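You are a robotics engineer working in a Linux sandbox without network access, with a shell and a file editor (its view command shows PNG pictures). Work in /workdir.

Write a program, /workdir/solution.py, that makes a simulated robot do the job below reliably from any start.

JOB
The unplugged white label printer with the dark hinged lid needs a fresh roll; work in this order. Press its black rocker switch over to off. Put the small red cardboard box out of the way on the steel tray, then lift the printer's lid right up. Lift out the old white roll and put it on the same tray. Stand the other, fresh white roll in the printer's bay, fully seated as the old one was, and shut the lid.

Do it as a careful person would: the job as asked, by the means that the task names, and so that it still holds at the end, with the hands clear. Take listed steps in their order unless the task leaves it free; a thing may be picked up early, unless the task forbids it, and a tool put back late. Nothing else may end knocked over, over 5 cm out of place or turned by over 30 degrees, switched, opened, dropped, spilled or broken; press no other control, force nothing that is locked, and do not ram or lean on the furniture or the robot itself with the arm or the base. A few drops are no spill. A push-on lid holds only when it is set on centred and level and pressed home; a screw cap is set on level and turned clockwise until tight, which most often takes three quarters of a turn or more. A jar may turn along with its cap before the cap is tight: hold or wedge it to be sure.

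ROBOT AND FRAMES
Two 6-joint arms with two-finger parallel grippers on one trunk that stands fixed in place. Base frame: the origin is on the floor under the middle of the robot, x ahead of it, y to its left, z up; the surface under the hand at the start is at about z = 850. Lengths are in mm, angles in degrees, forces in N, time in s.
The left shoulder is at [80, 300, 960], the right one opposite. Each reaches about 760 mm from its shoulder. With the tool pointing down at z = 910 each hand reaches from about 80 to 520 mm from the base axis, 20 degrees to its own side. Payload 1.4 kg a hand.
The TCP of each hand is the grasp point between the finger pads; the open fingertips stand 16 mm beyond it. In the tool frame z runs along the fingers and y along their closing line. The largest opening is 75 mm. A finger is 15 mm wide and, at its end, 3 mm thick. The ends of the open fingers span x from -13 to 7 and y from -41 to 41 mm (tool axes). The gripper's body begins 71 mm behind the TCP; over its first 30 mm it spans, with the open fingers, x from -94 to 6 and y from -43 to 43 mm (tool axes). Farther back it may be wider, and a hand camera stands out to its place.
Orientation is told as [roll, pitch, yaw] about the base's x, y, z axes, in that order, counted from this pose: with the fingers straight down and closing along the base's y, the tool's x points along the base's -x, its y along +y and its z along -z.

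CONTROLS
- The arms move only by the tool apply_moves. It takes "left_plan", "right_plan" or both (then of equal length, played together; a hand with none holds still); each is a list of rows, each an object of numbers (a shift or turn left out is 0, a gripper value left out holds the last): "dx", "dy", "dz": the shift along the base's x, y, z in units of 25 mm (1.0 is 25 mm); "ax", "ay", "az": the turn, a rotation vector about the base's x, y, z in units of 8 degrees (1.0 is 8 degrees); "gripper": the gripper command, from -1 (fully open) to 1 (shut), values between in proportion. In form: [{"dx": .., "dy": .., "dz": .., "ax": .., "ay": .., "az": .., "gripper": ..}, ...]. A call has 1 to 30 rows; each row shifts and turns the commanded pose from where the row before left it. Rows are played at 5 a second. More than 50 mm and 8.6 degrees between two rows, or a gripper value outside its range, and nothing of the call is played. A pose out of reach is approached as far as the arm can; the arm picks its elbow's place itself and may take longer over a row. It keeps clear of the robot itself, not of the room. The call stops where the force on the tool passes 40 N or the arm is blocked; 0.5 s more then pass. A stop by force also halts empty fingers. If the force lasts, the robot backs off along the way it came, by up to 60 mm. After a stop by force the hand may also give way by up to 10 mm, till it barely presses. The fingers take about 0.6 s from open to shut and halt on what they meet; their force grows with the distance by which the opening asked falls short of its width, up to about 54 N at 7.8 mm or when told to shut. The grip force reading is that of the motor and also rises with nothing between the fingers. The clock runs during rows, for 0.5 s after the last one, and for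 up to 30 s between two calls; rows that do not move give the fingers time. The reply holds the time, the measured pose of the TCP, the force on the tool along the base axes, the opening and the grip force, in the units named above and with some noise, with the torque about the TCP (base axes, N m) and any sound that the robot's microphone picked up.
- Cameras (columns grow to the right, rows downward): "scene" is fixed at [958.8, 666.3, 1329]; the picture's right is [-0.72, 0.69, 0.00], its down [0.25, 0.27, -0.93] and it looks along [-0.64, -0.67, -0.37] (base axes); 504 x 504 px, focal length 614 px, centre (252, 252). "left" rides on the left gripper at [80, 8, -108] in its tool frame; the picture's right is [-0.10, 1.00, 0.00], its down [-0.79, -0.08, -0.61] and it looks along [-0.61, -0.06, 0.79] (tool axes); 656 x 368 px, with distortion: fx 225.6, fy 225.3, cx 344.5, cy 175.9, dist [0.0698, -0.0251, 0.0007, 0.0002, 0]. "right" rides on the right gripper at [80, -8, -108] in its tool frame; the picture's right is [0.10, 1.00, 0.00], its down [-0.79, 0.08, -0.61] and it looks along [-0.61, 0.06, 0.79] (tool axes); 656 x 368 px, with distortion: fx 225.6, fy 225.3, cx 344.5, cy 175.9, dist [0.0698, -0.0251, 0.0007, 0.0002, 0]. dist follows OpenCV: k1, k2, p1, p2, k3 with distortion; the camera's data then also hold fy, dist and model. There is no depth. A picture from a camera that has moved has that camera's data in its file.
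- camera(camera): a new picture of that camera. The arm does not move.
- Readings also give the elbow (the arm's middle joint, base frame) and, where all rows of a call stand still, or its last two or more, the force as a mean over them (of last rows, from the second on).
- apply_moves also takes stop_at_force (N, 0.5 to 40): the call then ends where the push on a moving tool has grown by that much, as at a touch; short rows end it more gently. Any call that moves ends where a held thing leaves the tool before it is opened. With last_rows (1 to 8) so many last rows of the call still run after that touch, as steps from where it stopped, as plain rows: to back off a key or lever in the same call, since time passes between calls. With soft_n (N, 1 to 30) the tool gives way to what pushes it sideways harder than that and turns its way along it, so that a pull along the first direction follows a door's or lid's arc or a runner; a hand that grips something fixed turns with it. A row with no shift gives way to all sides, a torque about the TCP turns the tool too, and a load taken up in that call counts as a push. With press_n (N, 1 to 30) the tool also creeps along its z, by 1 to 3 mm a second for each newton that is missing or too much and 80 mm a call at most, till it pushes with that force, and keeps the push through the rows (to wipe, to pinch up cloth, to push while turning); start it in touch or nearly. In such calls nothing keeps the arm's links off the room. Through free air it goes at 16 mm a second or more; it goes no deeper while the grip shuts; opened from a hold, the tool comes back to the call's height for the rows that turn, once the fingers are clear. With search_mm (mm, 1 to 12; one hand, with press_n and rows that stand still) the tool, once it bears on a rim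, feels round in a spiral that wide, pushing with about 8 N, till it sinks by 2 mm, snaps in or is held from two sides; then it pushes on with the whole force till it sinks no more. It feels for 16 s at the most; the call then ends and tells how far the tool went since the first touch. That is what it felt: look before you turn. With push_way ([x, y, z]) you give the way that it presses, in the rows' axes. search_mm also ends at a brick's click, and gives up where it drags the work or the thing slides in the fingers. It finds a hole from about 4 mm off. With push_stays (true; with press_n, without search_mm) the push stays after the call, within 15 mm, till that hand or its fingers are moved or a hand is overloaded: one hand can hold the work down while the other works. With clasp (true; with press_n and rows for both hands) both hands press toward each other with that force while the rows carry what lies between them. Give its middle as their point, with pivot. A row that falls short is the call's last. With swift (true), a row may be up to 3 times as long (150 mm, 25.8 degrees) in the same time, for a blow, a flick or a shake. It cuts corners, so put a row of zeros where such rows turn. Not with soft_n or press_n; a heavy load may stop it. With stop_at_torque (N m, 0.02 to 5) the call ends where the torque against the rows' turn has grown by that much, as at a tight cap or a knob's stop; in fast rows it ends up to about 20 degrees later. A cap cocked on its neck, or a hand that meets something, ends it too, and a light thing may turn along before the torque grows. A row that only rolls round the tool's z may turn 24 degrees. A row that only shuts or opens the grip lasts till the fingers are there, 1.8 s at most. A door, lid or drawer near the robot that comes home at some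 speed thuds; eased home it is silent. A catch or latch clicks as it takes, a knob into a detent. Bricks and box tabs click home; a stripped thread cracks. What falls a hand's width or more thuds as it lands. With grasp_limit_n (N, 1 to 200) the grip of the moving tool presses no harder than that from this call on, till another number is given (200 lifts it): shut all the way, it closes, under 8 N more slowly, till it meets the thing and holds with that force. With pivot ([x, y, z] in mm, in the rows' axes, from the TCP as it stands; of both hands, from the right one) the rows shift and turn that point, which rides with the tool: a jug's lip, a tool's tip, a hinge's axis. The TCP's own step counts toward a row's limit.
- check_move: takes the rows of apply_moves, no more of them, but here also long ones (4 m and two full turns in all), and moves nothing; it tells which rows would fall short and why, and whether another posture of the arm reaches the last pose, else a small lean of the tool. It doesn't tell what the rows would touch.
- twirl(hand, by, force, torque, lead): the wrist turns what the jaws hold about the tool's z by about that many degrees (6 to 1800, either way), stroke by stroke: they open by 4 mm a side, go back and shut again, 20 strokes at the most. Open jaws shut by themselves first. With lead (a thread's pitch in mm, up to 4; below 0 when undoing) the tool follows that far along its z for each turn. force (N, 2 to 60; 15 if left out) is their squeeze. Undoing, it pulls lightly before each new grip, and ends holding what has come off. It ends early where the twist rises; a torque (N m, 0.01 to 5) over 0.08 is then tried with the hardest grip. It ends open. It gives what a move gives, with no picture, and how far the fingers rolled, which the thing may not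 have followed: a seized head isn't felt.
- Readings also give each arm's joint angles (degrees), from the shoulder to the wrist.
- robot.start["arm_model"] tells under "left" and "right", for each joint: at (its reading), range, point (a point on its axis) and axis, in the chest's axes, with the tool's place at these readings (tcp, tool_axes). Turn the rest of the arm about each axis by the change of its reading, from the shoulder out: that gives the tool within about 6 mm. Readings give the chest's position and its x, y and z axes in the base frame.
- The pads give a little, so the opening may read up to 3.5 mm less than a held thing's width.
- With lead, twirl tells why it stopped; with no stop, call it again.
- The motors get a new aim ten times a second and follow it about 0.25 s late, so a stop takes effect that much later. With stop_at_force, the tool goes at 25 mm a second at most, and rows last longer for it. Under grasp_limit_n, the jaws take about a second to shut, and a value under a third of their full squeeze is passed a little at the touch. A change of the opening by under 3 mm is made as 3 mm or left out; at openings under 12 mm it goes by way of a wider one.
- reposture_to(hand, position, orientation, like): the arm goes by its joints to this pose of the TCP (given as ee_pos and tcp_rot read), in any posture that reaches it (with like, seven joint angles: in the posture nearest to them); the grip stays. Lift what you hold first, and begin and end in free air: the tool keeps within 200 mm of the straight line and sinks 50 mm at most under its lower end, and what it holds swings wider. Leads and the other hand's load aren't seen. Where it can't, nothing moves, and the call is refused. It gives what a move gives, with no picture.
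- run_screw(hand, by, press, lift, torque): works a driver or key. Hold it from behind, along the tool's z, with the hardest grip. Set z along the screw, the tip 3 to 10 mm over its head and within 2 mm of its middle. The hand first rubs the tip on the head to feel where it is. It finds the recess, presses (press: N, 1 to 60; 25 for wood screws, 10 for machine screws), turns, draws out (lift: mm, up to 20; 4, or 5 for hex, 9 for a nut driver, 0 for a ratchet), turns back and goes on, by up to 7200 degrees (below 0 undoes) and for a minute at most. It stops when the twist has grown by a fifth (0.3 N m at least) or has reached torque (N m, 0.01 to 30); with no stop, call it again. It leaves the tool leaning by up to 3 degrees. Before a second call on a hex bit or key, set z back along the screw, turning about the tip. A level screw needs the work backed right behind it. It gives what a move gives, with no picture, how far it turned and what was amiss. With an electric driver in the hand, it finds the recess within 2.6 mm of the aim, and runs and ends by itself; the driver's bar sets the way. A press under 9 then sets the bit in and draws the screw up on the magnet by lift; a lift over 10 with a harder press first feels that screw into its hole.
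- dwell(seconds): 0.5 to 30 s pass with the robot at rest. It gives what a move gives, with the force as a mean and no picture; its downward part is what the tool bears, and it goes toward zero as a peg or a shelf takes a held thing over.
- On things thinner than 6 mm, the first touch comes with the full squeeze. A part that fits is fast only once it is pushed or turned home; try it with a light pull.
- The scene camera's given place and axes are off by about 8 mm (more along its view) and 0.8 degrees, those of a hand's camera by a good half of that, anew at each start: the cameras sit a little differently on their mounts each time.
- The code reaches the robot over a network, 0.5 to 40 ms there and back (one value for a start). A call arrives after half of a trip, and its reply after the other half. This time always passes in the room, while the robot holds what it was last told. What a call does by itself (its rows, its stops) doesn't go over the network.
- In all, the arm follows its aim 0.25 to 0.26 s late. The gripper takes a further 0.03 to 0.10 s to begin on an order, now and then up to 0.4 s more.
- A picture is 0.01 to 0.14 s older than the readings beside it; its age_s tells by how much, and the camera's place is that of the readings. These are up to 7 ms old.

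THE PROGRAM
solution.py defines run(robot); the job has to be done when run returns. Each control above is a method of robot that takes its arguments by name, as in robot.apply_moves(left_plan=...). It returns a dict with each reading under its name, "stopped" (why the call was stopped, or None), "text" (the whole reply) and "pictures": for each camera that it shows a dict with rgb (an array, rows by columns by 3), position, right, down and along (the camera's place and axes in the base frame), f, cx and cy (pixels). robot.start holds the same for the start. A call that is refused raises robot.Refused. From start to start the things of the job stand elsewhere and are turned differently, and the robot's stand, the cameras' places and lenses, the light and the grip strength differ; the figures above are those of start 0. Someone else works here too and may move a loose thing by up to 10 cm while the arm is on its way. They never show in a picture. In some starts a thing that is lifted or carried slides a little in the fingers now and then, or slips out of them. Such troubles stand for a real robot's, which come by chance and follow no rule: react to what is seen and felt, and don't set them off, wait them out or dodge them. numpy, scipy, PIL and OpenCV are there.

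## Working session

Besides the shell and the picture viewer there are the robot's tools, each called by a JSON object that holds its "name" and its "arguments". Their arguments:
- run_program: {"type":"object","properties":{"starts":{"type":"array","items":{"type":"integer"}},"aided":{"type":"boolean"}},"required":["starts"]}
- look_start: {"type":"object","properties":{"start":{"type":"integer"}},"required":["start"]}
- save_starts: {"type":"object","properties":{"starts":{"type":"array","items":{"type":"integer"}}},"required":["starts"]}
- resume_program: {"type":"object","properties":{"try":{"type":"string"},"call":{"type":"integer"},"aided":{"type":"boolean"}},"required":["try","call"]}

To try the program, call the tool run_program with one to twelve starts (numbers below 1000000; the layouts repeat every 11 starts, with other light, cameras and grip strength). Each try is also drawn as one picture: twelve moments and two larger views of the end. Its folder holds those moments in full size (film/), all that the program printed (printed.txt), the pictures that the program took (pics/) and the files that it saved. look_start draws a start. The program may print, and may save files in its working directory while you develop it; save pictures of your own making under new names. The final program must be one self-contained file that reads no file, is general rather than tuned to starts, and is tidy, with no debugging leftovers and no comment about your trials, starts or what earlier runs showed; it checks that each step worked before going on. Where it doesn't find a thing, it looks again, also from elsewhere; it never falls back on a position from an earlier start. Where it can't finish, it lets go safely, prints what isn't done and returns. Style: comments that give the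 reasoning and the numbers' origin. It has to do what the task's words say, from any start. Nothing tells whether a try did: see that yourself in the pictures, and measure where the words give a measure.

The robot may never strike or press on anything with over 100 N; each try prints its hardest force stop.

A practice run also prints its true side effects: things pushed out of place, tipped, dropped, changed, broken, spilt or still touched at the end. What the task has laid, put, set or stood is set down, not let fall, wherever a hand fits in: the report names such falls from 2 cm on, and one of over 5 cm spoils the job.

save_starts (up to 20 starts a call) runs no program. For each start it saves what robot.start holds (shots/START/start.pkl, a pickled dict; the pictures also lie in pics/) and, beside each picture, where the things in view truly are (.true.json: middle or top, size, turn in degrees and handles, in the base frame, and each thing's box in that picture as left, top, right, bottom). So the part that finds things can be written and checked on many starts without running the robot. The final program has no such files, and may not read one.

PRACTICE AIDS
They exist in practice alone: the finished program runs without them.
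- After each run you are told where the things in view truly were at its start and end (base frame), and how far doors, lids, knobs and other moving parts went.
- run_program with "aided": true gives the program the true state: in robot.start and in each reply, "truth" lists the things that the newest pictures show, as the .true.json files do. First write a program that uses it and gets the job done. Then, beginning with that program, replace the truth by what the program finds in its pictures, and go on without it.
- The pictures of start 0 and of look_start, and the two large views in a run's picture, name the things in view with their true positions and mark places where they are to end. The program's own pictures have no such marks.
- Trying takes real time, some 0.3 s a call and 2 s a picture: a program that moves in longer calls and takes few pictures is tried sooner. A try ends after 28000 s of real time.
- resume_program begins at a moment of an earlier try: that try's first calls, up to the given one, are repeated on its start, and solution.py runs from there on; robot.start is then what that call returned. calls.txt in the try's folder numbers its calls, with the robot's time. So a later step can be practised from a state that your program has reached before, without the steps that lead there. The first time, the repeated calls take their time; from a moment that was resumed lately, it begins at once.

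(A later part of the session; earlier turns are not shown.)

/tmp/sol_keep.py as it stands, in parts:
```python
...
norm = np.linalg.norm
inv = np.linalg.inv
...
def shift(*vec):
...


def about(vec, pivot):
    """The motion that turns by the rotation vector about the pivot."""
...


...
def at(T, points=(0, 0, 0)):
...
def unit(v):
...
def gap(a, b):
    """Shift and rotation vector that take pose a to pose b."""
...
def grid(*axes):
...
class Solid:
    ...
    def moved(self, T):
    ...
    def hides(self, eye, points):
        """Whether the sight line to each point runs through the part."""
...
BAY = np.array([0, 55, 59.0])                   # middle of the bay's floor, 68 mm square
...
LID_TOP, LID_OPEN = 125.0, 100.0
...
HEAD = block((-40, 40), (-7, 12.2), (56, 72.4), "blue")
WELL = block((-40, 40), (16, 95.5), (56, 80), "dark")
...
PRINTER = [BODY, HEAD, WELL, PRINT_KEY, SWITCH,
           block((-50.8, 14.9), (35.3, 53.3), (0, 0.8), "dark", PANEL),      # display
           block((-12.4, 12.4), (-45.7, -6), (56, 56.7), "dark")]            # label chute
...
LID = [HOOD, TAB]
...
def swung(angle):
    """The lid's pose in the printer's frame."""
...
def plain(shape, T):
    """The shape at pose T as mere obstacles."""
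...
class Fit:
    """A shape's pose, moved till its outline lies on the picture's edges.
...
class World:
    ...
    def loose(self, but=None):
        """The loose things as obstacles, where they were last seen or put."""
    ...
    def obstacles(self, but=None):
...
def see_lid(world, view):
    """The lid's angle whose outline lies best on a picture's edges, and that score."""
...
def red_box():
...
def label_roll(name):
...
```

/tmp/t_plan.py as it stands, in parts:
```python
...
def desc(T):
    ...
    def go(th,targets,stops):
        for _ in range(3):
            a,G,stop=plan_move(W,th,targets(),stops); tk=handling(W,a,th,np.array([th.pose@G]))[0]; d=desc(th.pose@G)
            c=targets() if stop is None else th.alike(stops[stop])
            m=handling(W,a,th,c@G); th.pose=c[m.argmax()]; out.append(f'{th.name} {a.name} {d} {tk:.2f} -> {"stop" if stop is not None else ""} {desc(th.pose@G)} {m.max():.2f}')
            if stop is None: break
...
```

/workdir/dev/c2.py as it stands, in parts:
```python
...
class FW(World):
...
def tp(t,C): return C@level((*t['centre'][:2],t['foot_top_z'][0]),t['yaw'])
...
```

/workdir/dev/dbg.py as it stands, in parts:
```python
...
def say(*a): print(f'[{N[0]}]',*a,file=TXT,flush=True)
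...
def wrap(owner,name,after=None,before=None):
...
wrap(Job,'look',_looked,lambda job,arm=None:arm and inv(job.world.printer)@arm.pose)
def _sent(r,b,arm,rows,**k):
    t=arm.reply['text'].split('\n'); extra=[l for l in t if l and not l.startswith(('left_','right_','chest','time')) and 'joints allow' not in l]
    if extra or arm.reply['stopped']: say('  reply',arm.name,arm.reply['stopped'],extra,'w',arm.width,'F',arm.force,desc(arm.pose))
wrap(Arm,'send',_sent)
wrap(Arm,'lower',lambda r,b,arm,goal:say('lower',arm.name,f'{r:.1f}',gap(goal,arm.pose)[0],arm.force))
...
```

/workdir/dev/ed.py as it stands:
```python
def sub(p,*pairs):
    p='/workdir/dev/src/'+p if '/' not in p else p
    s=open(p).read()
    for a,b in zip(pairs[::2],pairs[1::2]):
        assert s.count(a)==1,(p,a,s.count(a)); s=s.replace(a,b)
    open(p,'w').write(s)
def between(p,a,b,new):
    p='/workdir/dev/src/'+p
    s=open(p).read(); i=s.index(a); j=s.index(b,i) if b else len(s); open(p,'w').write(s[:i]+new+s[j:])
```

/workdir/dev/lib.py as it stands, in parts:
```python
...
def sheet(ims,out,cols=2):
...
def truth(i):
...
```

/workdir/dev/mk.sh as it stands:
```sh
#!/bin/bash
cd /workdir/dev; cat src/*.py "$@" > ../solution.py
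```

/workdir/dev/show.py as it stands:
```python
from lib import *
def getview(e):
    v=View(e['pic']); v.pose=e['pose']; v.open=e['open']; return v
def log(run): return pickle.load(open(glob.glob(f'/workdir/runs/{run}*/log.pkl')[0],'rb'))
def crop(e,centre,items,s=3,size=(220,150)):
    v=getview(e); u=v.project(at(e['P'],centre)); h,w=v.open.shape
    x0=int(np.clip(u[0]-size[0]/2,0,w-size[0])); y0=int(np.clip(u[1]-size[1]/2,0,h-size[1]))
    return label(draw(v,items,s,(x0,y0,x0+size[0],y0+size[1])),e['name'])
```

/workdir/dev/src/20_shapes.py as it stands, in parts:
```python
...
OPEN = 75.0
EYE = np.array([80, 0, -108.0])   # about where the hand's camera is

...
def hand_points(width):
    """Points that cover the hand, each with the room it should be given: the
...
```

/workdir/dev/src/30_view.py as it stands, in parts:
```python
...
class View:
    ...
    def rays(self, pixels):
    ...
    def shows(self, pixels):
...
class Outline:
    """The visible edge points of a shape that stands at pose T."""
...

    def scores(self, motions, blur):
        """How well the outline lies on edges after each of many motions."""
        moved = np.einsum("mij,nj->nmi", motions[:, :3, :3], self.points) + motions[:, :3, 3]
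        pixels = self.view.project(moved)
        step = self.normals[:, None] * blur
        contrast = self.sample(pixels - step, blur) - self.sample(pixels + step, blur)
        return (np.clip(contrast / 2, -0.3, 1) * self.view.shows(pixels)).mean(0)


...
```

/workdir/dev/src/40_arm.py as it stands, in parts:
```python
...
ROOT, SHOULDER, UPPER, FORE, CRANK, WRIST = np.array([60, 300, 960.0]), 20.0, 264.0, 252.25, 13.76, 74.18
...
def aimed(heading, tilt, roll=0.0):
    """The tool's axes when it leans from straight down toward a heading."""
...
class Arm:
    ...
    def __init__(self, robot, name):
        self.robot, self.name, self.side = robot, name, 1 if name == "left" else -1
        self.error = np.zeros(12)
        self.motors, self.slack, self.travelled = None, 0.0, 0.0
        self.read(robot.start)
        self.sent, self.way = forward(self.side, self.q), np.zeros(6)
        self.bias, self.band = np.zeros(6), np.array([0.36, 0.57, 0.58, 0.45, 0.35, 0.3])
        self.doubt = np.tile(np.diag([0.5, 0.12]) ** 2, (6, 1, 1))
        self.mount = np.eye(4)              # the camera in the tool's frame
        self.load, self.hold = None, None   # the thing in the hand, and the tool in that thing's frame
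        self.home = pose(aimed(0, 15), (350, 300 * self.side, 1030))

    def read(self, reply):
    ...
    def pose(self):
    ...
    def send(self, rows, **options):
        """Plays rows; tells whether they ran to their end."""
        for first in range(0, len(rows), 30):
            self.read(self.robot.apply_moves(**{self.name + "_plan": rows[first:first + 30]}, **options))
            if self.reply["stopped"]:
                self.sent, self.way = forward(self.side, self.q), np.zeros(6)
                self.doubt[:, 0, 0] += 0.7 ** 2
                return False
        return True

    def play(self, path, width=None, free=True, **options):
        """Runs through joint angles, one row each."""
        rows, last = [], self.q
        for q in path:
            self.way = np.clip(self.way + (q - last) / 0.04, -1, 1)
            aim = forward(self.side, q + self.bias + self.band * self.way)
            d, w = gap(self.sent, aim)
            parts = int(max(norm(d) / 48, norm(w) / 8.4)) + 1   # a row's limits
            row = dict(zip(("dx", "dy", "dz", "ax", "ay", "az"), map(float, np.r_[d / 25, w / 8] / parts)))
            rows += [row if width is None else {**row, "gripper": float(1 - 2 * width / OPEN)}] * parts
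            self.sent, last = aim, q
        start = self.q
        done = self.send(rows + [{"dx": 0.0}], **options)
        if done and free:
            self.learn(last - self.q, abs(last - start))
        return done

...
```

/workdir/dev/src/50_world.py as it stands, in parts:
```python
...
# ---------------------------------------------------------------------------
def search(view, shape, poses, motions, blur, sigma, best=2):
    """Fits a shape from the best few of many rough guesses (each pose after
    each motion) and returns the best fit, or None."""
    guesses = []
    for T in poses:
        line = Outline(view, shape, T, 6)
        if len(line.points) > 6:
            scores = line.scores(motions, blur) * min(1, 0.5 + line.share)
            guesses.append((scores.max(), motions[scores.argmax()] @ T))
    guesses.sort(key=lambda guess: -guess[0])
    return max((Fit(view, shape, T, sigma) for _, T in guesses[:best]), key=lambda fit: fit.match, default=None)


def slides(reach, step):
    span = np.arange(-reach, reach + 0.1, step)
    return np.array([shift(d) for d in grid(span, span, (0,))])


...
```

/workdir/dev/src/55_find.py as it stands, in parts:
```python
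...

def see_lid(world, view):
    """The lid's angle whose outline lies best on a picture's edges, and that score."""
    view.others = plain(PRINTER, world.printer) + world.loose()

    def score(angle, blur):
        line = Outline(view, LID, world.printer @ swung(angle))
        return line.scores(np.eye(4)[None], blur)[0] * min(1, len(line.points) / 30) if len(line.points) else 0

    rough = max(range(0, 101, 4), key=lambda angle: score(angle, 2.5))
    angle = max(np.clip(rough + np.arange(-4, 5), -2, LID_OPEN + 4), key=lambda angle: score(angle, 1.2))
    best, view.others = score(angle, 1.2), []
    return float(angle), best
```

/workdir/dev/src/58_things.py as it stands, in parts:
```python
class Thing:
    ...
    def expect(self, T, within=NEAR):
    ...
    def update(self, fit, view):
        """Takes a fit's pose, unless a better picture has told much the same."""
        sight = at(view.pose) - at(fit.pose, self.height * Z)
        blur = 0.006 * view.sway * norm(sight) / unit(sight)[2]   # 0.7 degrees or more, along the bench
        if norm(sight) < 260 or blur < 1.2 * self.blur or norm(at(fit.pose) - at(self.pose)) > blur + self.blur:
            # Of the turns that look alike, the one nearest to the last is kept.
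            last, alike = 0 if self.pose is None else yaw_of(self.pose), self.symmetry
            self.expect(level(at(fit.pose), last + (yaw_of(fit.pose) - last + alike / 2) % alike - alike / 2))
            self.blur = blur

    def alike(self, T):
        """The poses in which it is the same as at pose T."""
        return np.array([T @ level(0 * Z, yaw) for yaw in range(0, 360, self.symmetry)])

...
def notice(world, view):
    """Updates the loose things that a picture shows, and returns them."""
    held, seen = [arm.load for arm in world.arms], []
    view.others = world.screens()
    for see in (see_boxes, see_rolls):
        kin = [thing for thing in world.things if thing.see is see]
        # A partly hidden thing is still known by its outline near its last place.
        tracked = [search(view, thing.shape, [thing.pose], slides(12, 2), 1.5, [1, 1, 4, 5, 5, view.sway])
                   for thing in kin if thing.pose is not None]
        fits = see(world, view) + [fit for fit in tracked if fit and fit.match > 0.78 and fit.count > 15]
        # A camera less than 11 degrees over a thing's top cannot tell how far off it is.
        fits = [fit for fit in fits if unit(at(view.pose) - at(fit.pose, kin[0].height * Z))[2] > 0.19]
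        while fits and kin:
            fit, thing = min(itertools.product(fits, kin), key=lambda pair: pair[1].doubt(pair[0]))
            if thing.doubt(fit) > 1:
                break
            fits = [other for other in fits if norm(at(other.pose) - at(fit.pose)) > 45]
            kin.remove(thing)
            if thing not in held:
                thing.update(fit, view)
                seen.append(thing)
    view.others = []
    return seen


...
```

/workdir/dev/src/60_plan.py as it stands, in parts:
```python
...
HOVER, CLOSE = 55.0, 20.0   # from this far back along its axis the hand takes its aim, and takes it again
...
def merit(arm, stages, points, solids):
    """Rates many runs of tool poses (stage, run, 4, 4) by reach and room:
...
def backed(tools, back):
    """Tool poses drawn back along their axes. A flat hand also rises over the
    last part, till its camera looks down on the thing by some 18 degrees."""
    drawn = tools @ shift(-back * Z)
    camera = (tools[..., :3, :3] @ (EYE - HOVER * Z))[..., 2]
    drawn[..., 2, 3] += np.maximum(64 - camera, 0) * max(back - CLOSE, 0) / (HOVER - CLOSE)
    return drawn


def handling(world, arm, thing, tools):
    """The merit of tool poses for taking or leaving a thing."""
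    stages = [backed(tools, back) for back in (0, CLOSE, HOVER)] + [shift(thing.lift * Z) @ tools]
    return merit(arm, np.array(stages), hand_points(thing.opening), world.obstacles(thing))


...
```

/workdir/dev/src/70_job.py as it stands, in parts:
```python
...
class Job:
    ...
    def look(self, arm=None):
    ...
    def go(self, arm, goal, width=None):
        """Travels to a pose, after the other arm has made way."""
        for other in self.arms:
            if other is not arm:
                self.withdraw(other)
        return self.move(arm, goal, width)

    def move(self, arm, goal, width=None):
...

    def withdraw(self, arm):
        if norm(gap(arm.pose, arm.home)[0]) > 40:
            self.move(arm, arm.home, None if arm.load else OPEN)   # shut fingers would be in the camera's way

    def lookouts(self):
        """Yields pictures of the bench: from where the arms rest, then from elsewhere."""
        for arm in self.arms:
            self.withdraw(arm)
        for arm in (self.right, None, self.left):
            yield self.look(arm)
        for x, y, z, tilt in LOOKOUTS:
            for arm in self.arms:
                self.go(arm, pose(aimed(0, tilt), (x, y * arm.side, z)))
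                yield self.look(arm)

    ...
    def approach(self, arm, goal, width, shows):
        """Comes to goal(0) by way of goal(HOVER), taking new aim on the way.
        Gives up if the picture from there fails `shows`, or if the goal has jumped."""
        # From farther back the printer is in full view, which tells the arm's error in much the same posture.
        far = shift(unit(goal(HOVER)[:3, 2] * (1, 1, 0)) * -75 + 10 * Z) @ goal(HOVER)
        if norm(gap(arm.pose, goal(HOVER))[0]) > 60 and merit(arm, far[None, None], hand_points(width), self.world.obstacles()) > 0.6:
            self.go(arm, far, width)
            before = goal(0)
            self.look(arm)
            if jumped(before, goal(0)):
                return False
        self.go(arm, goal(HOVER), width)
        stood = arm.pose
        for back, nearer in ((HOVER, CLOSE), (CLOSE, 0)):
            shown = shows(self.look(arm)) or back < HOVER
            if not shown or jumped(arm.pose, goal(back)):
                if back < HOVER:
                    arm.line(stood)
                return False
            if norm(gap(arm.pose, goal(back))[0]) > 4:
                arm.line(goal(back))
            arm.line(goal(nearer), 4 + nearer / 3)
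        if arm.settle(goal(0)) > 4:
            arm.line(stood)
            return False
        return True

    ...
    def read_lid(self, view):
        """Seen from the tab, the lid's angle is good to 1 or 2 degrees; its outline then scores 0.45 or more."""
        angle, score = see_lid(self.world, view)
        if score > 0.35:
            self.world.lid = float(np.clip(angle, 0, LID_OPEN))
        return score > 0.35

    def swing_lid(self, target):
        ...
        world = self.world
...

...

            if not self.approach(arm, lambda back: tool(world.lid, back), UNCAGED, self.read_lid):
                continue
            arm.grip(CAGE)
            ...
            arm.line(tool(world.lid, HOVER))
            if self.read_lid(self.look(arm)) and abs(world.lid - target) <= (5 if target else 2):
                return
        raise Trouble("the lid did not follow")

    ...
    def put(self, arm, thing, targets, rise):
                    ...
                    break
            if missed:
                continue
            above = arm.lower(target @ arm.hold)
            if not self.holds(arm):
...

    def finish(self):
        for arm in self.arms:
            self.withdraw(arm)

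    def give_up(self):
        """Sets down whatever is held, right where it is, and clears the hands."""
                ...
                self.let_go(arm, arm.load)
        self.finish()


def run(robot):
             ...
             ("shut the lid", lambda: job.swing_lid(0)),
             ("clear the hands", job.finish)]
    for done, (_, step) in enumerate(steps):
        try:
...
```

```bash
cd /workdir/dev && nproc && cat > t_lid.py <<'EOF'
from c2 import *
from multiprocessing import Pool
def things(W,e):
    W.things=[red_box(),label_roll('old roll'),label_roll('fresh roll')]
    for t in W.things: t.pose=e['things'][t.name]
def one(run):
    out=[]
    for e in log(run):
        k=e['name'].split()
        if not (e['lid']<4 or e['lid']>94): continue
        if k[2] not in('lookouts','swing_lid','approach') or not e['anchored']: continue
        cage=e['hand'] and abs(e['width']-28)<2
        if k[2]!='lookouts' and not cage: continue
        v=getview(e); W=FW(e['P'],e['lid']); things(W,e)
        a,s=see_lid(W,v); true=0 if e['lid']<50 else 100
        boxon=e['things']['red box'] is not None and e['things']['red box'][2,3]>950
        out.append((('cage ' if cage else '')+k[1]+(' box' if boxon else ''),true,a,s,run,k[0]))
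    return out
if __name__=='__main__':
    runs=[r for r in sorted(os.listdir('/workdir/runs')) if r[:3] in sys.argv[1:]]
    R=sum(Pool(4).map(one,runs),[])
    for key in sorted({r[:2] for r in R}):
        rs=[r for r in R if r[:2]==key]; a=np.array([r[2] for r in rs]); s=np.array([r[3] for r in rs])
        ok=abs(a-key[1])<=5
        print(key,len(rs),'ok',ok.sum(),'angles',np.percentile(a[ok],[0,50,100]) if ok.any() else'','scores',np.percentile(s[ok],[0,25,50]).round(2) if ok.any() else'','bad',[(r[2],round(r[3],2),r[4][-2:]+':'+r[5]) for r,o in zip(rs,ok) if not o][:8])
EOF
time python t_lid.py 009 010 011
```

```text
2
('cage left', 0) 26 ok 18 angles [1. 1. 2.] scores [0.4 0.5 0.6] bad [(50.0, np.float64(0.25), 't7:14'), (49.0, np.float64(0.28), 't8:18'), (50.0, np.float64(0.25), 't8:40'), (51.0, np.float64(0.24), 't8:45'), (47.0, np.float64(0.25), 't8:46'), (51.0, np.float64(0.28), 't8:47'), (51.0, np.float64(0.27), 't8:48'), (49.0, np.float64(0.26), 't8:49')]
('cage right', 0) 18 ok 18 angles [0. 1. 1.] scores [0.5 0.7 0.7] bad []
('left', 100) 2 ok 2 angles [100. 100. 100.] scores [0.7 0.7 0.7] bad []
('left box', 0) 19 ok 18 angles [-2.   1.5  5. ] scores [0.2 0.3 0.4] bad [(93.0, np.float64(0.35), 't5:2')]
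('right', 0) 4 ok 3 angles [0. 0. 4.] scores [0.2 0.3 0.3] bad [(8.0, np.float64(0.46), 't1:13')]
('right', 100) 21 ok 21 angles [ 98. 100. 102.] scores [0.3 0.5 0.6] bad []
('right box', 0) 36 ok 7 angles [0. 4. 5.] scores [0.2 0.3 0.3] bad [(8.0, np.float64(0.27), 't3:0'), (8.0, np.float64(0.31), 't3:8'), (7.0, np.float64(0.27), 't6:0'), (94.0, np.float64(0.17), 't6:6'), (93.0, np.float64(0.16), 't6:13'), (95.0, np.float64(0.15), 't6:16'), (93.0, np.float64(0.16), 't6:19'), (8.0, np.float64(0.41), 't1:0')]
('scene', 0) 4 ok 1 angles [4. 4. 4.] scores [0.4 0.4 0.4] bad [(84.0, np.float64(0.13), 't0:13'), (84.0, np.float64(0.13), 't0:17'), (7.0, np.float64(0.45), 't9:22')]
('scene', 100) 5 ok 4 angles [ 99.  99. 101.] scores [0.5 0.5 0.6] bad [(92.0, np.float64(0.6), 't9:38')]
('scene box', 0) 25 ok 1 angles [4. 4. 4.] scores [0.4 0.4 0.4] bad [(35.0, np.float64(0.1), 't3:1'), (9.0, np.float64(0.25), 't3:9'), (8.0, np.float64(0.41), 't6:1'), (8.0, np.float64(0.41), 't6:7'), (8.0, np.float64(0.4), 't6:11'), (8.0, np.float64(0.4), 't6:14'), (8.0, np.float64(0.4), 't6:17'), (8.0, np.float64(0.4), 't6:20')]
real	0m11.436s
user	0m21.147s
sys	0m0.636s
```

```bash
cd /workdir/dev && cat > /tmp/z.py <<'EOF'
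import sys; sys.path.insert(0,'/workdir/dev')
from show import *
ims=[]
for run,i in (('011_start8',40),('011_start7',14),('010_start1',13),('011_start9',22)):
    e=log(run)[i]
    ims+= [crop(e,(0,40,100),[],3,(150,110)),crop(e,(0,40,100),[(LID,e['P'])],3,(150,110))]
sheet(ims,'/tmp/v.png',4)
EOF
python /tmp/z.py
```

```text
(no output)
```

View /tmp/v.png

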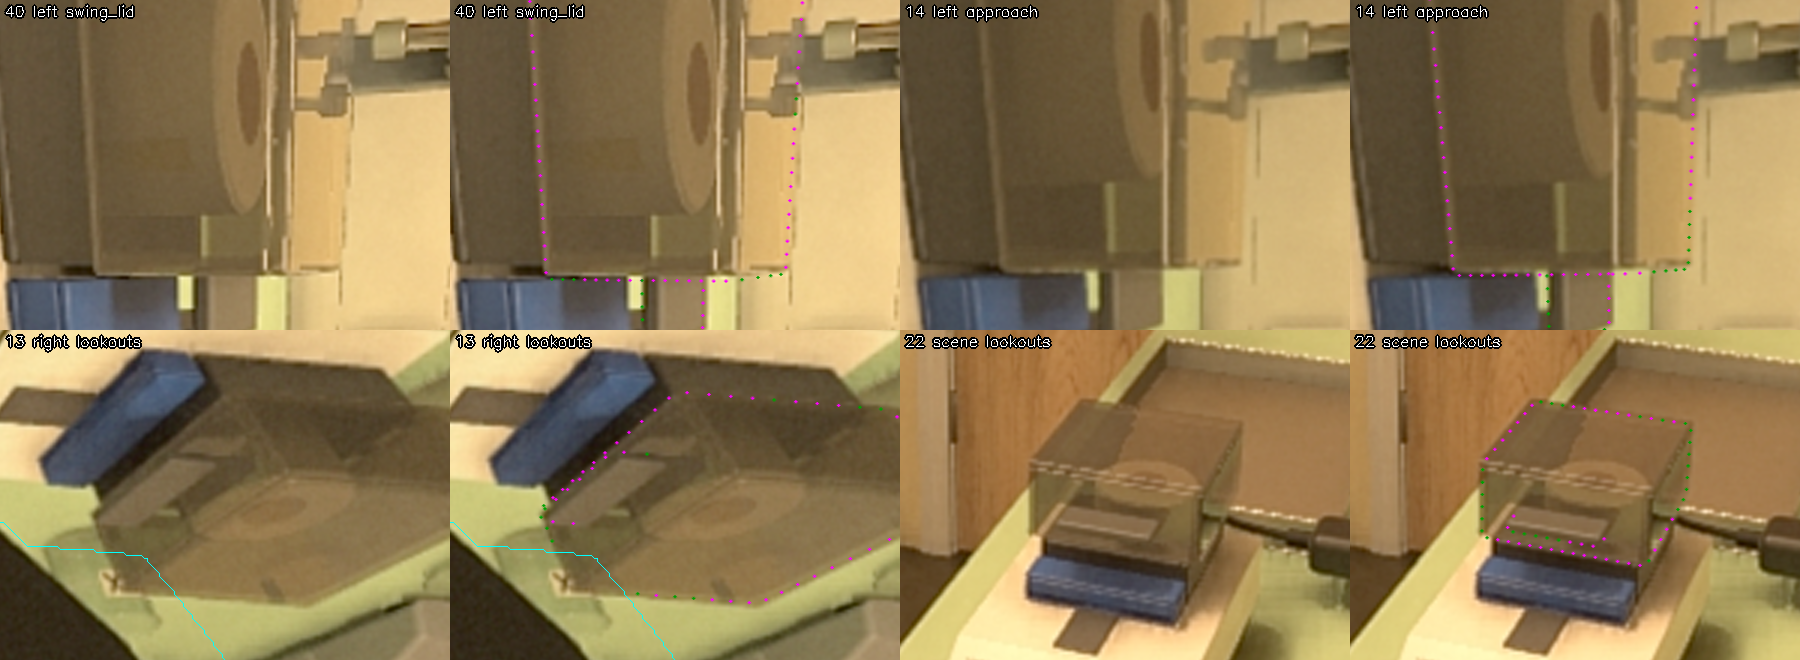

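```bash
cd /workdir/dev && python - <<'EOF'
from ed import *
sub('30_view.py','''    def scores(self, motions, blur):
        """How well the outline lies on edges after each of many motions."""
''','''    def scores(self, motions, blur, which=slice(None)):
        """How well the outline, or some of its points, lies on edges after each of many motions."""
''','''self.view.shows(pixels)).mean(0)''','''self.view.shows(pixels))[which].mean(0)''')
between('55_find.py','def see_lid',None,'''def see_lid(world, view):
    """The lid's angle whose outline lies best on a picture's edges, and that score."""
    view.others, eye = plain(PRINTER, world.printer) + world.loose(), at(view.pose)
    dark = plain([WELL, HEAD], world.printer)

    def score(angle, blur):
        line = Outline(view, LID, world.printer @ swung(angle))
        if not len(line.points):
            return 0
        # The smoky lid darkens what is light, but has no edge against the printer's dark parts.
        behind = eye + 2000 * view.rays(line.pixels + 2 * line.normals)
        clear = ~np.any([part.hides(eye, behind) for part in dark], 0)
        return line.scores(np.eye(4)[None], blur, clear)[0] * min(1, clear.sum() / 30) if clear.any() else 0

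    rough = max(range(0, 101, 4), key=lambda angle: score(angle, 2.5))
    angle = max(np.clip(rough + np.arange(-4, 5), -2, LID_OPEN + 4), key=lambda angle: score(angle, 1.2))
    best, view.others = score(angle, 1.2), []
    return float(angle), best
''')
EOF
cat lib.py | head -20; ./mk.sh dbg.py; python t_lid.py 009 010 011 | sed 's/np.float64//g'
```

```text
import glob,pickle,json,os,sys
for _f in sorted(glob.glob('/workdir/dev/src/*.py')): exec(compile(open(_f).read(),_f,'exec'))
np.set_printoptions(precision=1,suppress=True,linewidth=200)
def draw(view,items,s=2,box=None):
    s=int(s)
    im=cv2.resize((255*(view.rgb[...,::-1]/255)**.7).astype(np.uint8),None,fx=s,fy=s,interpolation=cv2.INTER_CUBIC)
    for c in cv2.findContours(1-view.open,cv2.RETR_LIST,cv2.CHAIN_APPROX_SIMPLE)[0]: cv2.polylines(im,[(c*s).astype(np.int32)],True,(255,255,0),1)
    for shape,T in items:
        o=Outline(view,shape,T)
        if not len(o.points): continue
        off,st=o.edges(2)
        for p,a,b in zip(o.pixels,off,st):
            cv2.circle(im,tuple(np.rint(((p+.5)*s-.5)*16).astype(int).tolist()),16,(0,160,0) if abs(a)<1.2 and b>.4 else (255,0,255),-1,cv2.LINE_AA,4)
    if box is not None: im=im[int(box[1]*s):int(box[3]*s),int(box[0]*s):int(box[2]*s)]
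    return im
def sheet(ims,out,cols=2):
    h=max(i.shape[0] for i in ims);w=max(i.shape[1] for i in ims)
    W=np.zeros((h*((len(ims)+cols-1)//cols),w*cols,3),np.uint8)
    for k,i in enumerate(ims): W[h*(k//cols):h*(k//cols)+i.shape[0],w*(k%cols):w*(k%cols)+i.shape[1]]=i
    cv2.imwrite(out,W)
('cage left', 0) 26 ok 26 angles [0. 1. 2.] scores [0.5 0.6 0.7] bad []
('cage right', 0) 18 ok 18 angles [0. 0. 0.] scores [0.7 0.9 0.9] bad []
('left', 100) 2 ok 2 angles [100. 100. 100.] scores [0.7 0.7 0.7] bad []
('left box', 0) 19 ok 6 angles [-2.  -0.5  5. ] scores [0.3 0.4 0.5] bad [(13.0, (0.36), 't3:2'), (33.0, (0.28), 't0:2'), (20.0, (0.39), 't1:2'), (14.0, (0.44), 't2:2'), (17.0, (0.31), 't4:2'), (18.0, (0.27), 't4:9'), (75.0, (0.33), 't4:10'), (34.0, (0.39), '10:2')]
('right', 0) 4 ok 4 angles [-1.  -0.5  0. ] scores [0.5 0.6 0.7] bad []
('right', 100) 21 ok 21 angles [ 98. 100. 102.] scores [0.3 0.5 0.6] bad []
('right box', 0) 36 ok 22 angles [-2. -1.  4.] scores [0.2 0.3 0.4] bad [(7.0, (0.28), 't3:0'), (94.0, (0.17), 't6:6'), (93.0, (0.16), 't6:13'), (95.0, (0.15), 't6:16'), (93.0, (0.16), 't6:19'), (9.0, (0.33), 't2:0'), (7.0, (0.4), 't2:7'), (8.0, (0.32), 't4:0')]
('scene', 0) 4 ok 2 angles [1.  1.5 2. ] scores [0.6 0.6 0.6] bad [(13.0, (0.19), 't0:13'), (13.0, (0.19), 't0:17')]
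('scene', 100) 5 ok 4 angles [ 99.  99. 101.] scores [0.5 0.5 0.6] bad [(92.0, (0.6), 't9:38')]
('scene box', 0) 25 ok 22 angles [-1.   2.5  5. ] scores [0.3 0.4 0.6] bad [(9.0, (0.35), 't0:1'), (8.0, (0.39), '10:1'), (9.0, (0.53), 't8:1')]
```

```bash
cd /workdir/dev && python - <<'EOF'
from ed import *
sub('40_arm.py','''        self.home = pose(aimed(0, 15), (350, 300 * self.side, 1030))
''','''        # It looks over the bench from home, and leaves the other arm the whole of it from aside.
        self.home = pose(aimed(0, 15), (350, 300 * self.side, 1030))
        self.aside = about(Z * 45 * self.side, ROOT * (1, self.side, 1)) @ self.home
''','''            if self.reply["stopped"]:
''','''            if self.reply["stopped"] or "out of reach" in self.reply["text"]:
''','''        if done and free:
''','''        if done and free and abs(last - self.q).max() < 4:   # more than that is not friction
''')
sub('50_world.py','''def search(view, shape, poses, motions, blur, sigma, best=2):''','''def search(view, shape, poses, motions, blur, sigma, best=2, prior=None):''',
'''    return max((Fit(view, shape, T, sigma) for _, T in guesses[:best]), key=lambda fit: fit.match, default=None)''',
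'''    fits = [Fit(view, shape, T, sigma, prior=prior) for _, T in guesses[:best]]
    return max(fits, key=lambda fit: fit.match, default=None)''',
'''def slides(reach, step):
    span = np.arange(-reach, reach + 0.1, step)
    return np.array([shift(d) for d in grid(span, span, (0,))])''','''def slides(reach, step, axes=(X, Y)):
    span = np.arange(-reach, reach + 0.1, step)
    return np.array([shift(d) for d in grid(span, span) @ np.array(axes)])''')
sub('58_things.py','''/ unit(sight)[2]   #''','''/ max(unit(sight)[2], 0.05)   #''',
'''        # A partly hidden thing is still known by its outline near its last place.
        tracked = [search(view, thing.shape, [thing.pose], slides(12, 2), 1.5, [1, 1, 4, 5, 5, view.sway])
                   for thing in kin if thing.pose is not None]
        fits = see(world, view) + [fit for fit in tracked if fit and fit.match > 0.78 and fit.count > 15]
        # A camera less than 11 degrees over a thing's top cannot tell how far off it is.
        fits = [fit for fit in fits if unit(at(view.pose) - at(fit.pose, kin[0].height * Z))[2] > 0.19]
''','''        # A camera less than 11 degrees over a thing's top cannot tell by itself how far off that is.
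        fits = [fit for fit in see(world, view) if unit(at(view.pose) - at(fit.pose, kin[0].height * Z))[2] > 0.19]
        fits += filter(None, (thing.track(view) for thing in kin if thing.pose is not None))
''','''    def alike(self, T):''','''    def track(self, view):
        """Its fit near its last place, or None. This also works where it is partly hidden or seen from the side."""
        sight = unit(at(self.pose) - at(view.pose))
        side = unit(np.cross(sight, Z))
        fit = search(view, self.shape, [self.pose], slides(12, 1.5, (side, np.cross(side, sight))), 1.5,
                     [1, 1, 4, 5, 5, view.sway], prior=self.pose)
        return fit if fit and fit.match > 0.78 and fit.count > 15 else None

    def alike(self, T):''')
EOF
cat > t_notice.py <<'EOF'
from c2 import *
from multiprocessing import Pool
import re
def one(run):
    out=[]; st=int(run.split('start')[1]); tr=truth(st%11); moved=set()
    for e in log(run):
        v=getview(e); v.sway=2. if e['anchored'] else 5.; W=FW(e['P'],e['lid']); W.tray=e['tray']; W.arms=[]
        W.things=[red_box(),label_roll('old roll'),label_roll('fresh roll')]; C=e['P']@inv(tr['P'])
        true={'red box':tp(tr['spare parts box'],C),'fresh roll':tp(tr['fresh'],C),'old roll':e['P']@shift(BAY)}
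        for t,T in zip(W.things,e['pre']['loose']):
            t.expect(T,130 if T is not None else 1500)
        if e['load']: moved.add(e['load']); continue
        if 'let_go' in e['name']: pass
        seen=notice(W,v)
        for t,T0 in zip(W.things,e['pre']['loose']):
            if t.name in moved or T0 is None: continue
            d0=gap(true[t.name],T0)[0]; dist=norm(at(v.pose)-at(true[t.name])); el=np.degrees(np.arcsin(unit(at(v.pose)-at(true[t.name],t.height*Z))[2]))
            if t.name=='old roll' and e['lid']<50: continue
            d,w=gap(true[t.name],t.pose); yaw=(w[2]+90)%180-90 if t.name=='red box' else 0
            if dist<300 and (t in seen or t.name in e['seen'] or 'approach' in e['name'] and dist<200):
                out.append((run,e['name'],e['anchored'],t.name,dist,el,t.name in e['seen'],t in seen,d0,gap(true[t.name],e['things'][t.name])[0],d,yaw))
    return out
if __name__=='__main__':
    runs=[r for r in sorted(os.listdir('/workdir/runs')) if any(r.startswith(a) for a in sys.argv[1:])]
    for r in sum(Pool(2).map(one,runs),[]):
        if r[6]!=r[7] or norm(r[9]-r[10])>2.5 or norm(r[10])>7: print(r[0],r[1],'A' if r[2] else '-',r[3],f'd{r[4]:.0f} el{r[5]:.0f}',int(r[6]),int(r[7]),'pre',r[8],'old',r[9],'new',r[10],f'{r[11]:.0f}')
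EOF
time python t_notice.py 009 010 011
```

```text
multiprocessing.pool.RemoteTraceback: 
"""
Traceback (most recent call last):
  File "/workdir/dev/t_notice.py", line 10, in one
    for t,T in zip(W.things,e['pre']['loose']):
                            ~^^^^^^^
KeyError: 'pre'
"""

The above exception was the direct cause of the following exception:

Traceback (most recent call last):
  File "/workdir/dev/t_notice.py", line 25, in <module>
    for r in sum(Pool(2).map(one,runs),[]):
                 ~~~~~~~~~~~^^^^^^^^^^
KeyError: 'pre'

real	1m4.063s
user	1m44.919s
sys	0m0.903s
```

```bash
cd /workdir/dev && time python t_notice.py 010 011 2>&1 | sed 's/_start/s/; s/approach/app/' | cut -c1-150 | head -70
```

```text
010s0 30 left app A old roll d176 el15 1 1 pre [-6.1 -2.3  1.3] old [-6.2 -2.2  1.5] new [-6.5 -2.2  1.6] 0
010s0 30 left app A fresh roll d287 el22 1 1 pre [-3.6  0.9 -0.4] old [-3.6  0.9 -0.4] new [ 0.  -1.5  0.2] 0
010s0 34 right app A fresh roll d286 el19 1 1 pre [-3.2  1.  -0.4] old [-3.2  1.  -0.4] new [ 3.   0.2 -0.5] 0
010s1 8 right app A red box d269 el17 1 1 pre [1.3 1.8 0.6] old [1.9 4.3 0.1] new [0.4 1.4 1.2] -1
010s1 19 left swing_lid - old roll d176 el14 1 1 pre [-16.3  11.4   0. ] old [-2.5  2.1  1.2] new [-15.4  10.1   4.8] 0
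010s1 29 right app A fresh roll d280 el23 1 1 pre [-2.4 -0.2  1.4] old [-2.4 -0.2  1.4] new [ 4.2 -3.5  0.3] 0
010s2 17 right swing_lid A old roll d177 el18 1 1 pre [-0.6  1.3  0. ] old [-7.8 -3.4  1.3] new [-7.3 -3.4  1.1] 0
010s2 18 right swing_lid - old roll d193 el16 1 1 pre [-7.8 -3.4  1.3] old [-5.6 -6.1  0.7] new [-5.6 -6.1  0.7] 0
010s2 19 right swing_lid - old roll d247 el16 1 1 pre [-5.6 -6.1  0.7] old [-5.5 -5.8  1. ] new [-5.5 -5.8  1. ] 0
010s2 20 right app A old roll d288 el13 1 1 pre [-5.5 -5.8  1. ] old [-7.1 -2.5  1.2] new [-7.1 -2.6  1.3] 0
010s2 21 right app A old roll d214 el14 1 1 pre [-7.1 -2.6  1.2] old [-6.9 -2.5  1.1] new [-6.9 -2.5  1.1] 0
010s2 22 right app A old roll d169 el-1 0 0 pre [-7.  -2.5  1.1] old [-7.  -2.5  1.1] new [-7.  -2.5  1.1] 0
010s4 4 right app A red box d241 el2 0 1 pre [-2.3 -1.   1.6] old [-2.3 -1.   1.6] new [ 0.4 -1.4  1.2] -3
010s4 6 right switch_off A red box d242 el3 0 1 pre [-2.1 -0.7  1.6] old [-2.1 -0.7  1.6] new [ 0.8 -0.8  1. ] -3
011s10 5 right app A red box d247 el-6 0 1 pre [-6.8  6.1 -0.7] old [-6.8  6.1 -0.7] new [0.3 1.7 1.6] 1
011s10 8 right app - red box d269 el16 1 1 pre [ 4.2  5.8 -0.8] old [ 4.2  5.8 -0.8] new [2.2 4.8 4. ] -0
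011s10 9 right app - red box d195 el19 0 1 pre [ 4.2  5.8 -0.8] old [ 4.2  5.8 -0.8] new [1.7 4.9 5.3] 0
011s10 11 right app - red box d277 el16 1 1 pre [-3.3 -3.1  1.9] old [-3.3 -3.1  1.9] new [ 0.2 -1.   6.3] -0
011s10 12 right app - red box d206 el20 1 1 pre [-3.3 -3.1  1.9] old [ 6.4 29.6 -1.4] new [0.8 0.2 6.3] 0
011s10 13 right app - red box d173 el22 1 1 pre [ 6.4 29.6 -1.4] old [ 9.3 28.7 -2.4] new [ 9.3 28.7 -2.4] 8
011s10 15 right app - red box d201 el20 0 1 pre [-0.1  0.2  1. ] old [-0.1  0.2  1. ] new [1.1 1.3 6. ] 0
011s10 17 right app - red box d199 el19 0 1 pre [-0.1  0.2  1. ] old [-0.1  0.2  1. ] new [1.3 1.7 6. ] 0
011s10 19 right app - red box d200 el20 0 1 pre [-0.1  0.2  1. ] old [-0.1  0.2  1. ] new [1.3 1.2 6.2] 0
011s10 21 right app - red box d200 el19 1 1 pre [-0.1  0.2  1. ] old [1.8 4.7 5. ] new [1.3 0.7 5.7] 0
011s10 22 right app - red box d146 el-6 0 1 pre [1.8 4.7 5. ] old [1.8 4.7 5. ] new [1.1 0.8 6. ] 0
011s10 36 left app A old roll d287 el14 1 1 pre [-5.4  3.5  0.3] old [-5.4  3.5  0.3] new [-5.2  5.5  1. ] 0
011s10 37 left app A old roll d214 el17 1 1 pre [-5.4  3.5  0.3] old [-6.   5.3  1.1] new [-5.8  5.3  1. ] 0
011s10 38 left app A old roll d172 el5 0 0 pre [-6.   5.3  1.1] old [-6.   5.3  1.1] new [-6.   5.3  1.1] 0
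011s4 4 right app A red box d241 el2 0 1 pre [-2.7 -1.4  1.6] old [-2.7 -1.4  1.6] new [ 0.6 -1.5  1.3] -3
011s4 6 right switch_off A red box d241 el2 0 1 pre [-2.4 -1.   1.6] old [-2.4 -1.   1.6] new [ 0.7 -1.3  1.1] -3
011s4 15 right app A red box d164 el8 0 1 pre [-2.  -0.4  4. ] old [-2.  -0.4  4. ] new [-0.5 -2.3  2.8] 0
011s4 20 right swing_lid A old roll d183 el19 1 1 pre [-2.   4.5  0. ] old [10.3  6.1  0.6] new [12.5  5.6 -0.1] 0
011s4 21 right swing_lid - old roll d199 el17 1 1 pre [10.3  6.1  0.6] old [12.4  3.2  0.2] new [12.4  3.2  0.2] 0
011s4 22 right swing_lid - old roll d253 el17 1 1 pre [12.4  3.2  0.2] old [11.8  3.6  0.3] new [12.3  3.3  0.2] 0
011s4 23 right app A old roll d273 el15 1 1 pre [11.8  3.6  0.3] old [8.7 8.1 1. ] new [9.3 8.2 0.9] 0
011s4 24 right app A old roll d203 el16 1 1 pre [8.7 8.1 1. ] old [6.6 7.  1.7] new [7.7 7.6 1.4] 0
011s4 25 right app A old roll d152 el-4 0 0 pre [6.6 7.  1.7] old [6.6 7.  1.7] new [6.6 7.  1.7] 0
011s7 8 right app A red box d261 el18 1 1 pre [ 3.2  5.  -0.5] old [0.2 1.3 1.5] new [0.9 3.8 0.5] 0
011s7 17 left swing_lid A old roll d184 el19 1 1 pre [ 6.8 -2.3  0. ] old [5.5 7.8 0.2] new [ 8.3  6.5 -0.8] 0
011s7 21 left app A old roll d280 el16 1 1 pre [5.3 7.6 0.2] old [5.3 7.6 0.2] new [5.2 9.6 0.7] 0
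011s7 22 left app A old roll d208 el19 1 1 pre [5.  7.8 0.2] old [ 7.6 11.1  0.1] new [ 5.2 10.   0.9] 0
011s7 23 left app A old roll d162 el7 0 0 pre [ 7.4 11.1  0.1] old [ 7.4 11.1  0.1] new [ 7.4 11.1  0.1] 0
011s8 25 left app A old roll d204 el20 1 1 pre [4.  5.5 0.6] old [5.7 6.2 0.7] new [4.5 5.4 1.2] 0
011s8 26 left app A old roll d160 el6 0 0 pre [5.7 6.2 0.7] old [5.7 6.2 0.7] new [5.7 6.2 0.7] 0
011s9 4 right app A red box d279 el-0 0 1 pre [ 1.9  7.7 -0.6] old [ 1.9  7.7 -0.6] new [1.6 5.  1.7] 1
011s9 5 right app A red box d263 el-7 0 1 pre [ 1.9  7.7 -0.6] old [ 1.9  7.7 -0.6] new [1.3 3.2 2.1] 1
011s9 6 right switch_off A red box d278 el0 0 1 pre [ 2.   7.7 -0.6] old [ 2.   7.7 -0.6] new [1.6 5.3 1.5] 1
011s9 18 left app - red box d202 el21 1 1 pre [-2.5  8.1 -0.8] old [-0.7 -8.4 -5.6] new [-0.7 -8.4 -5.6] 0
011s9 19 left app - red box d147 el8 0 1 pre [-0.7 -8.4 -5.6] old [-0.7 -8.4 -5.6] new [ -1.6 -10.9  -7.5] -0
011s9 28 right swing_lid A old roll d180 el16 1 1 pre [15.2 -5.3  0. ] old [ 9.9 -5.1  0.9] new [ 9.9 -5.1  0.9] 0
011s9 29 right swing_lid - old roll d194 el15 1 1 pre [ 9.9 -5.1  0.9] old [11.3 -8.   0. ] new [ 8.8 -7.   0.6] 0
011s9 32 right app A old roll d283 el15 1 1 pre [ 5.8 -5.6  1.2] old [ 5.1 -5.5  1.9] new [ 6.3 -4.8  1.6] 0
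011s9 33 right app A old roll d211 el17 1 1 pre [ 5.2 -5.5  1.9] old [ 7.7 -3.4  1.1] new [ 7.7 -3.4  1.1] 0
011s9 34 right app A old roll d166 el6 0 0 pre [ 7.6 -3.4  1.1] old [ 7.6 -3.4  1.1] new [ 7.6 -3.4  1.1] 0
real	1m4.337s
user	1m44.309s
sys	0m0.848s
```

```bash
cd /workdir/dev && python - <<'EOF'
from ed import *
sub('70_job.py','''            if other is not arm:
                self.withdraw(other)
''','''            if other is not arm:
                self.withdraw(other, other.aside)
''','''    def withdraw(self, arm):
        if norm(gap(arm.pose, arm.home)[0]) > 40:
            self.move(arm, arm.home, None if arm.load else OPEN)   # shut fingers would be in the camera's way
''','''    def withdraw(self, arm, rest):
        if norm(gap(arm.pose, rest)[0]) > 40:
            self.move(arm, rest, None if arm.load else OPEN)   # shut fingers would be in the camera's way

    def go_home(self):
        """The hand that is farther in goes first."""
        for arm in sorted(self.arms, key=lambda arm: arm.side * at(arm.pose)[1]):
            self.withdraw(arm, arm.home)
''','''        for arm in self.arms:
            self.withdraw(arm)
        for arm in (self.right, None, self.left):''','''        self.go_home()
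        for arm in (self.right, None, self.left):''',
'''    def finish(self):
        for arm in self.arms:
            self.withdraw(arm)

''','',
'''        self.finish()
''','''        self.go_home()
''','job.finish','job.go_home',
'''        # From farther back the printer is in full view, which tells the arm's error in much the same posture.
        far = shift(unit(goal(HOVER)[:3, 2] * (1, 1, 0)) * -75 + 10 * Z) @ goal(HOVER)
        if norm(gap(arm.pose, goal(HOVER))[0]) > 60 and merit(arm, far[None, None], hand_points(width), self.world.obstacles()) > 0.6:
            self.go(arm, far, width)
''','''        far = vantage(self.world, arm, goal(HOVER), width)
        if far is not None and norm(gap(arm.pose, goal(HOVER))[0]) > 60:
            self.go(arm, far, width)
''',
'''        """Seen from the tab, the lid's angle is good to 1 or 2 degrees; its outline then scores 0.45 or more."""
        angle, score = see_lid(self.world, view)
        if score > 0.35:
            self.world.lid = float(np.clip(angle, 0, LID_OPEN))
        return score > 0.35
''','''        """Seen from the tab, the lid's angle is good to 2 degrees; its outline then scores 0.5 or more."""
        angle, score = see_lid(self.world, view)
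        if score > 0.4:
            self.world.lid = float(np.clip(angle, 0, LID_OPEN))
        return score > 0.4
''','''UNCAGED, self.read_lid):''','''UNCAGED,
                                 lambda view: self.read_lid(view) or view.anchored):''',
'''            if self.read_lid(self.look(arm)) and abs(world.lid - target) <= (5 if target else 2):
''','''            told = self.read_lid(self.look(arm)) or any(map(self.read_lid, self.lookouts()))
            if told and abs(world.lid - target) <= (5 if target else 3):
''','''            if missed:
                continue
''','''            if missed or norm(gap(arm.pose, over)[0]) > 8:
                continue
''')
sub('60_plan.py','''def handling(''','''def vantage(world, arm, hover, width):
    """A pose behind a hover pose, or None. From there the camera, dipped to 10
    degrees or more, has the printer in view and tells the arm's error in much the same posture."""
    ahead = unit(hover[:3, 2] * (1, 1, 0))
    dip = max(np.degrees(np.arcsin((hover[:3, :3] @ GAZE)[2])) + 10, 0)
    dipped = about(np.cross(Z, ahead) * dip, at(hover, EYE)) @ hover
    for back in (75, 110):
        far = shift(10 * Z - back * ahead) @ dipped
        if merit(arm, far[None, None], hand_points(width), world.obstacles()) > 0.6:
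            return far
    return None


def handling(''','''till its camera looks down on the thing by some 18 degrees."""''','''till its camera looks down on the thing by some 16 degrees."""''','np.maximum(64 - camera','np.maximum(56 - camera')
sub('20_shapes.py','''EYE = np.array([80, 0, -108.0])   # about where the hand's camera is''','''EYE, GAZE = np.array([80, 0, -108.0]), np.array([-0.61, 0, 0.79])   # the hand's camera, roughly''')
sub('/workdir/dev/dbg.py','''def _sent(r,b,arm,rows,**k):
    t=arm.reply['text']''','''def _sent(r,b,arm,reply):
    t=arm.reply['text']''','''    if extra or arm.reply['stopped']: say('  reply',arm.name,arm.reply['stopped'],extra,'w',arm.width,'F',arm.force,desc(arm.pose))
wrap(Arm,'send',_sent)''','''    if N[0] and (extra or arm.reply['stopped']): say('  reply',arm.name,arm.reply['stopped'],extra,'w',arm.width,'F',arm.force,desc(arm.pose))
wrap(Arm,'read',_sent)''')
sub('/tmp/t_plan.py',"d=desc(th.pose@G)\n","d=desc(th.pose@G); f=vantage(W,a,backed(th.pose@G,HOVER),th.opening); d+=' far '+('NONE' if f is None else desc(f))\n")
EOF
./mk.sh dbg.py; python /tmp/t_plan.py | cut -c1-120
```

```text
0 P[520. -40.] press right h60 t45 r45
    red box left h-69 t46 r0 far h-69 t42 r0 1.03 ->  h5 t46 r0 1.08
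    lid left h15 t80 r90
    old left h10 t46 r-0 far h10 t42 r-0 1.02 ->  h-5 t46 r0 1.11
    fresh right h15 t38 r0 far h15 t38 r0 1.12 ->  h35 t38 r-0 1.06 14.6
1 P[470. -90.] press right h50 t35 r45
    red box right h59 t46 r0 far h59 t42 r0 1.04 ->  h45 t46 r-0 1.08
    lid left h10 t80 r90
    old left h10 t46 r-0 far h10 t42 r-0 1.01 ->  h5 t46 r-0 1.11
    fresh right h0 t34 r0 far h0 t34 r0 1.12 ->  h35 t34 r0 1.07 11.2
2 P[ 520. -140.] press right h50 t40 r45
    red box right h23 t30 r0 far h23 t30 r0 1.07 ->  h49 t30 r-0 1.09
    lid right h25 t80 r90
    old right h25 t50 r-0 far h25 t42 r-0 1.05 ->  h44 t50 r-0 1.10
    fresh right h0 t34 r0 far h0 t34 r0 1.12 ->  h35 t34 r0 1.07 11.6
3 P[520. -90.] press right h60 t45 r45
    red box left h-41 t46 r0 far h-41 t42 r0 1.06 ->  h-7 t46 r0 1.08
    lid right h20 t80 r90
    old left h10 t54 r-0 far h10 t42 r0 1.01 ->  h3 t54 r0 1.12
    fresh right h0 t34 r0 far h0 t34 r0 1.12 ->  h35 t34 r0 1.07 12.5
4 P[ 520. -140.] press right h50 t40 r45
    red box right h74 t50 r-0 far NONE 0.77 ->  h30 t50 r-0 0.84
    lid right h25 t80 r90
    old right h25 t58 r-0 far h25 t42 r-0 1.04 ->  h45 t58 r0 0.85
    fresh right h-5 t34 r0 far h-5 t34 r0 1.12 ->  h35 t34 r-0 1.07 11.1
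5 P[ 520. -140.] press right h50 t40 r45
    red box right h33 t34 r0 far h33 t34 r0 1.07 ->  h45 t34 r0 1.08
    lid right h25 t80 r90
    old left h5 t58 r0 far h5 t42 r0 0.51 ->  h0 t58 r-0 1.05
    fresh right h-5 t34 r0 far h-5 t34 r0 1.12 ->  h35 t34 r-0 1.07 10.6
6 P[570. -90.] press right h50 t50 r45
    red box left h-46 t50 r0 far h-46 t42 r0 0.37 ->  h-12 t50 r0 0.84
    lid right h15 t80 r90
    old left h5 t58 r0 far h5 t42 r0 0.52 ->  h-47 t58 r0 1.01
    fresh right h5 t42 r-0 far h5 t42 r-0 1.12 ->  h25 t42 r-0 1.06 8.8
7 P[470. -40.] press right h50 t35 r45
    red box right h73 t46 r0 far h73 t42 r-0 1.03 ->  h79 t46 r0 0.97
    lid right h15 t80 r90
    old left h10 t42 r-0 far h10 t42 r-0 1.02 ->  h-1 t42 r-0 1.12
    fresh right h5 t34 r0 far h5 t34 r0 1.12 ->  h40 t34 r0 1.07 14.4
8 P[470. -40.] press right h50 t35 r45
    red box right h66 t38 r-0 far h66 t38 r-0 1.04 -> stop h10 t38 r-0 1.04
    red box left h10 t42 r-0 far h10 t42 r-0 1.02 ->  h-6 t42 r-0 1.09
    lid right h15 t80 r90
    old left h10 t42 r-0 far h10 t42 r-0 1.02 ->  h4 t42 r-0 1.12
    fresh right h10 t34 r0 far h10 t34 r0 1.12 ->  h40 t34 r0 1.07 18.5
9 P[520. -90.] press right h60 t45 r45
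    red box left h-71 t54 r-0 far h-71 t42 r-0 0.82 -> stop h-40 t54 r-0 1.05
    red box left h-40 t46 r-0 far h-40 t42 r-0 1.06 ->  h0 t46 r0 1.09
    lid right h20 t80 r90
    old right h30 t50 r0 far h30 t42 r-0 1.05 ->  h30 t50 r0 1.06
    fresh right h-5 t34 r0 far h-5 t34 r0 1.12 ->  h35 t34 r-0 1.07 21.0
10 P[520. -40.] press right h60 t45 r45
    red box right h82 t62 r-0 far NONE 0.76 -> stop h0 t62 r0 1.02
    red box left h0 t46 r0 far h0 t42 r0 1.03 ->  h-9 t46 r0 1.09
    lid left h15 t80 r90
    old left h10 t46 r-0 far h10 t42 r-0 1.02 ->  h11 t46 r-0 1.11
    fresh right h10 t42 r-0 far h10 t42 r-0 1.12 ->  h35 t42 r-0 1.06 21.2
```

```bash
cd /workdir/dev && python - <<'EOF'
from ed import *
sub('60_plan.py','''    for back in (75, 110):
        far = shift(10 * Z - back * ahead) @ dipped
''','''    for nearer, back in grid((0, 30, 60), (75, 110)):
        far = shift(10 * Z - back * ahead - nearer * X) @ dipped
''')
EOF
./mk.sh dbg.py; python /tmp/t_plan.py | grep -c NONE
```

```text
0
```

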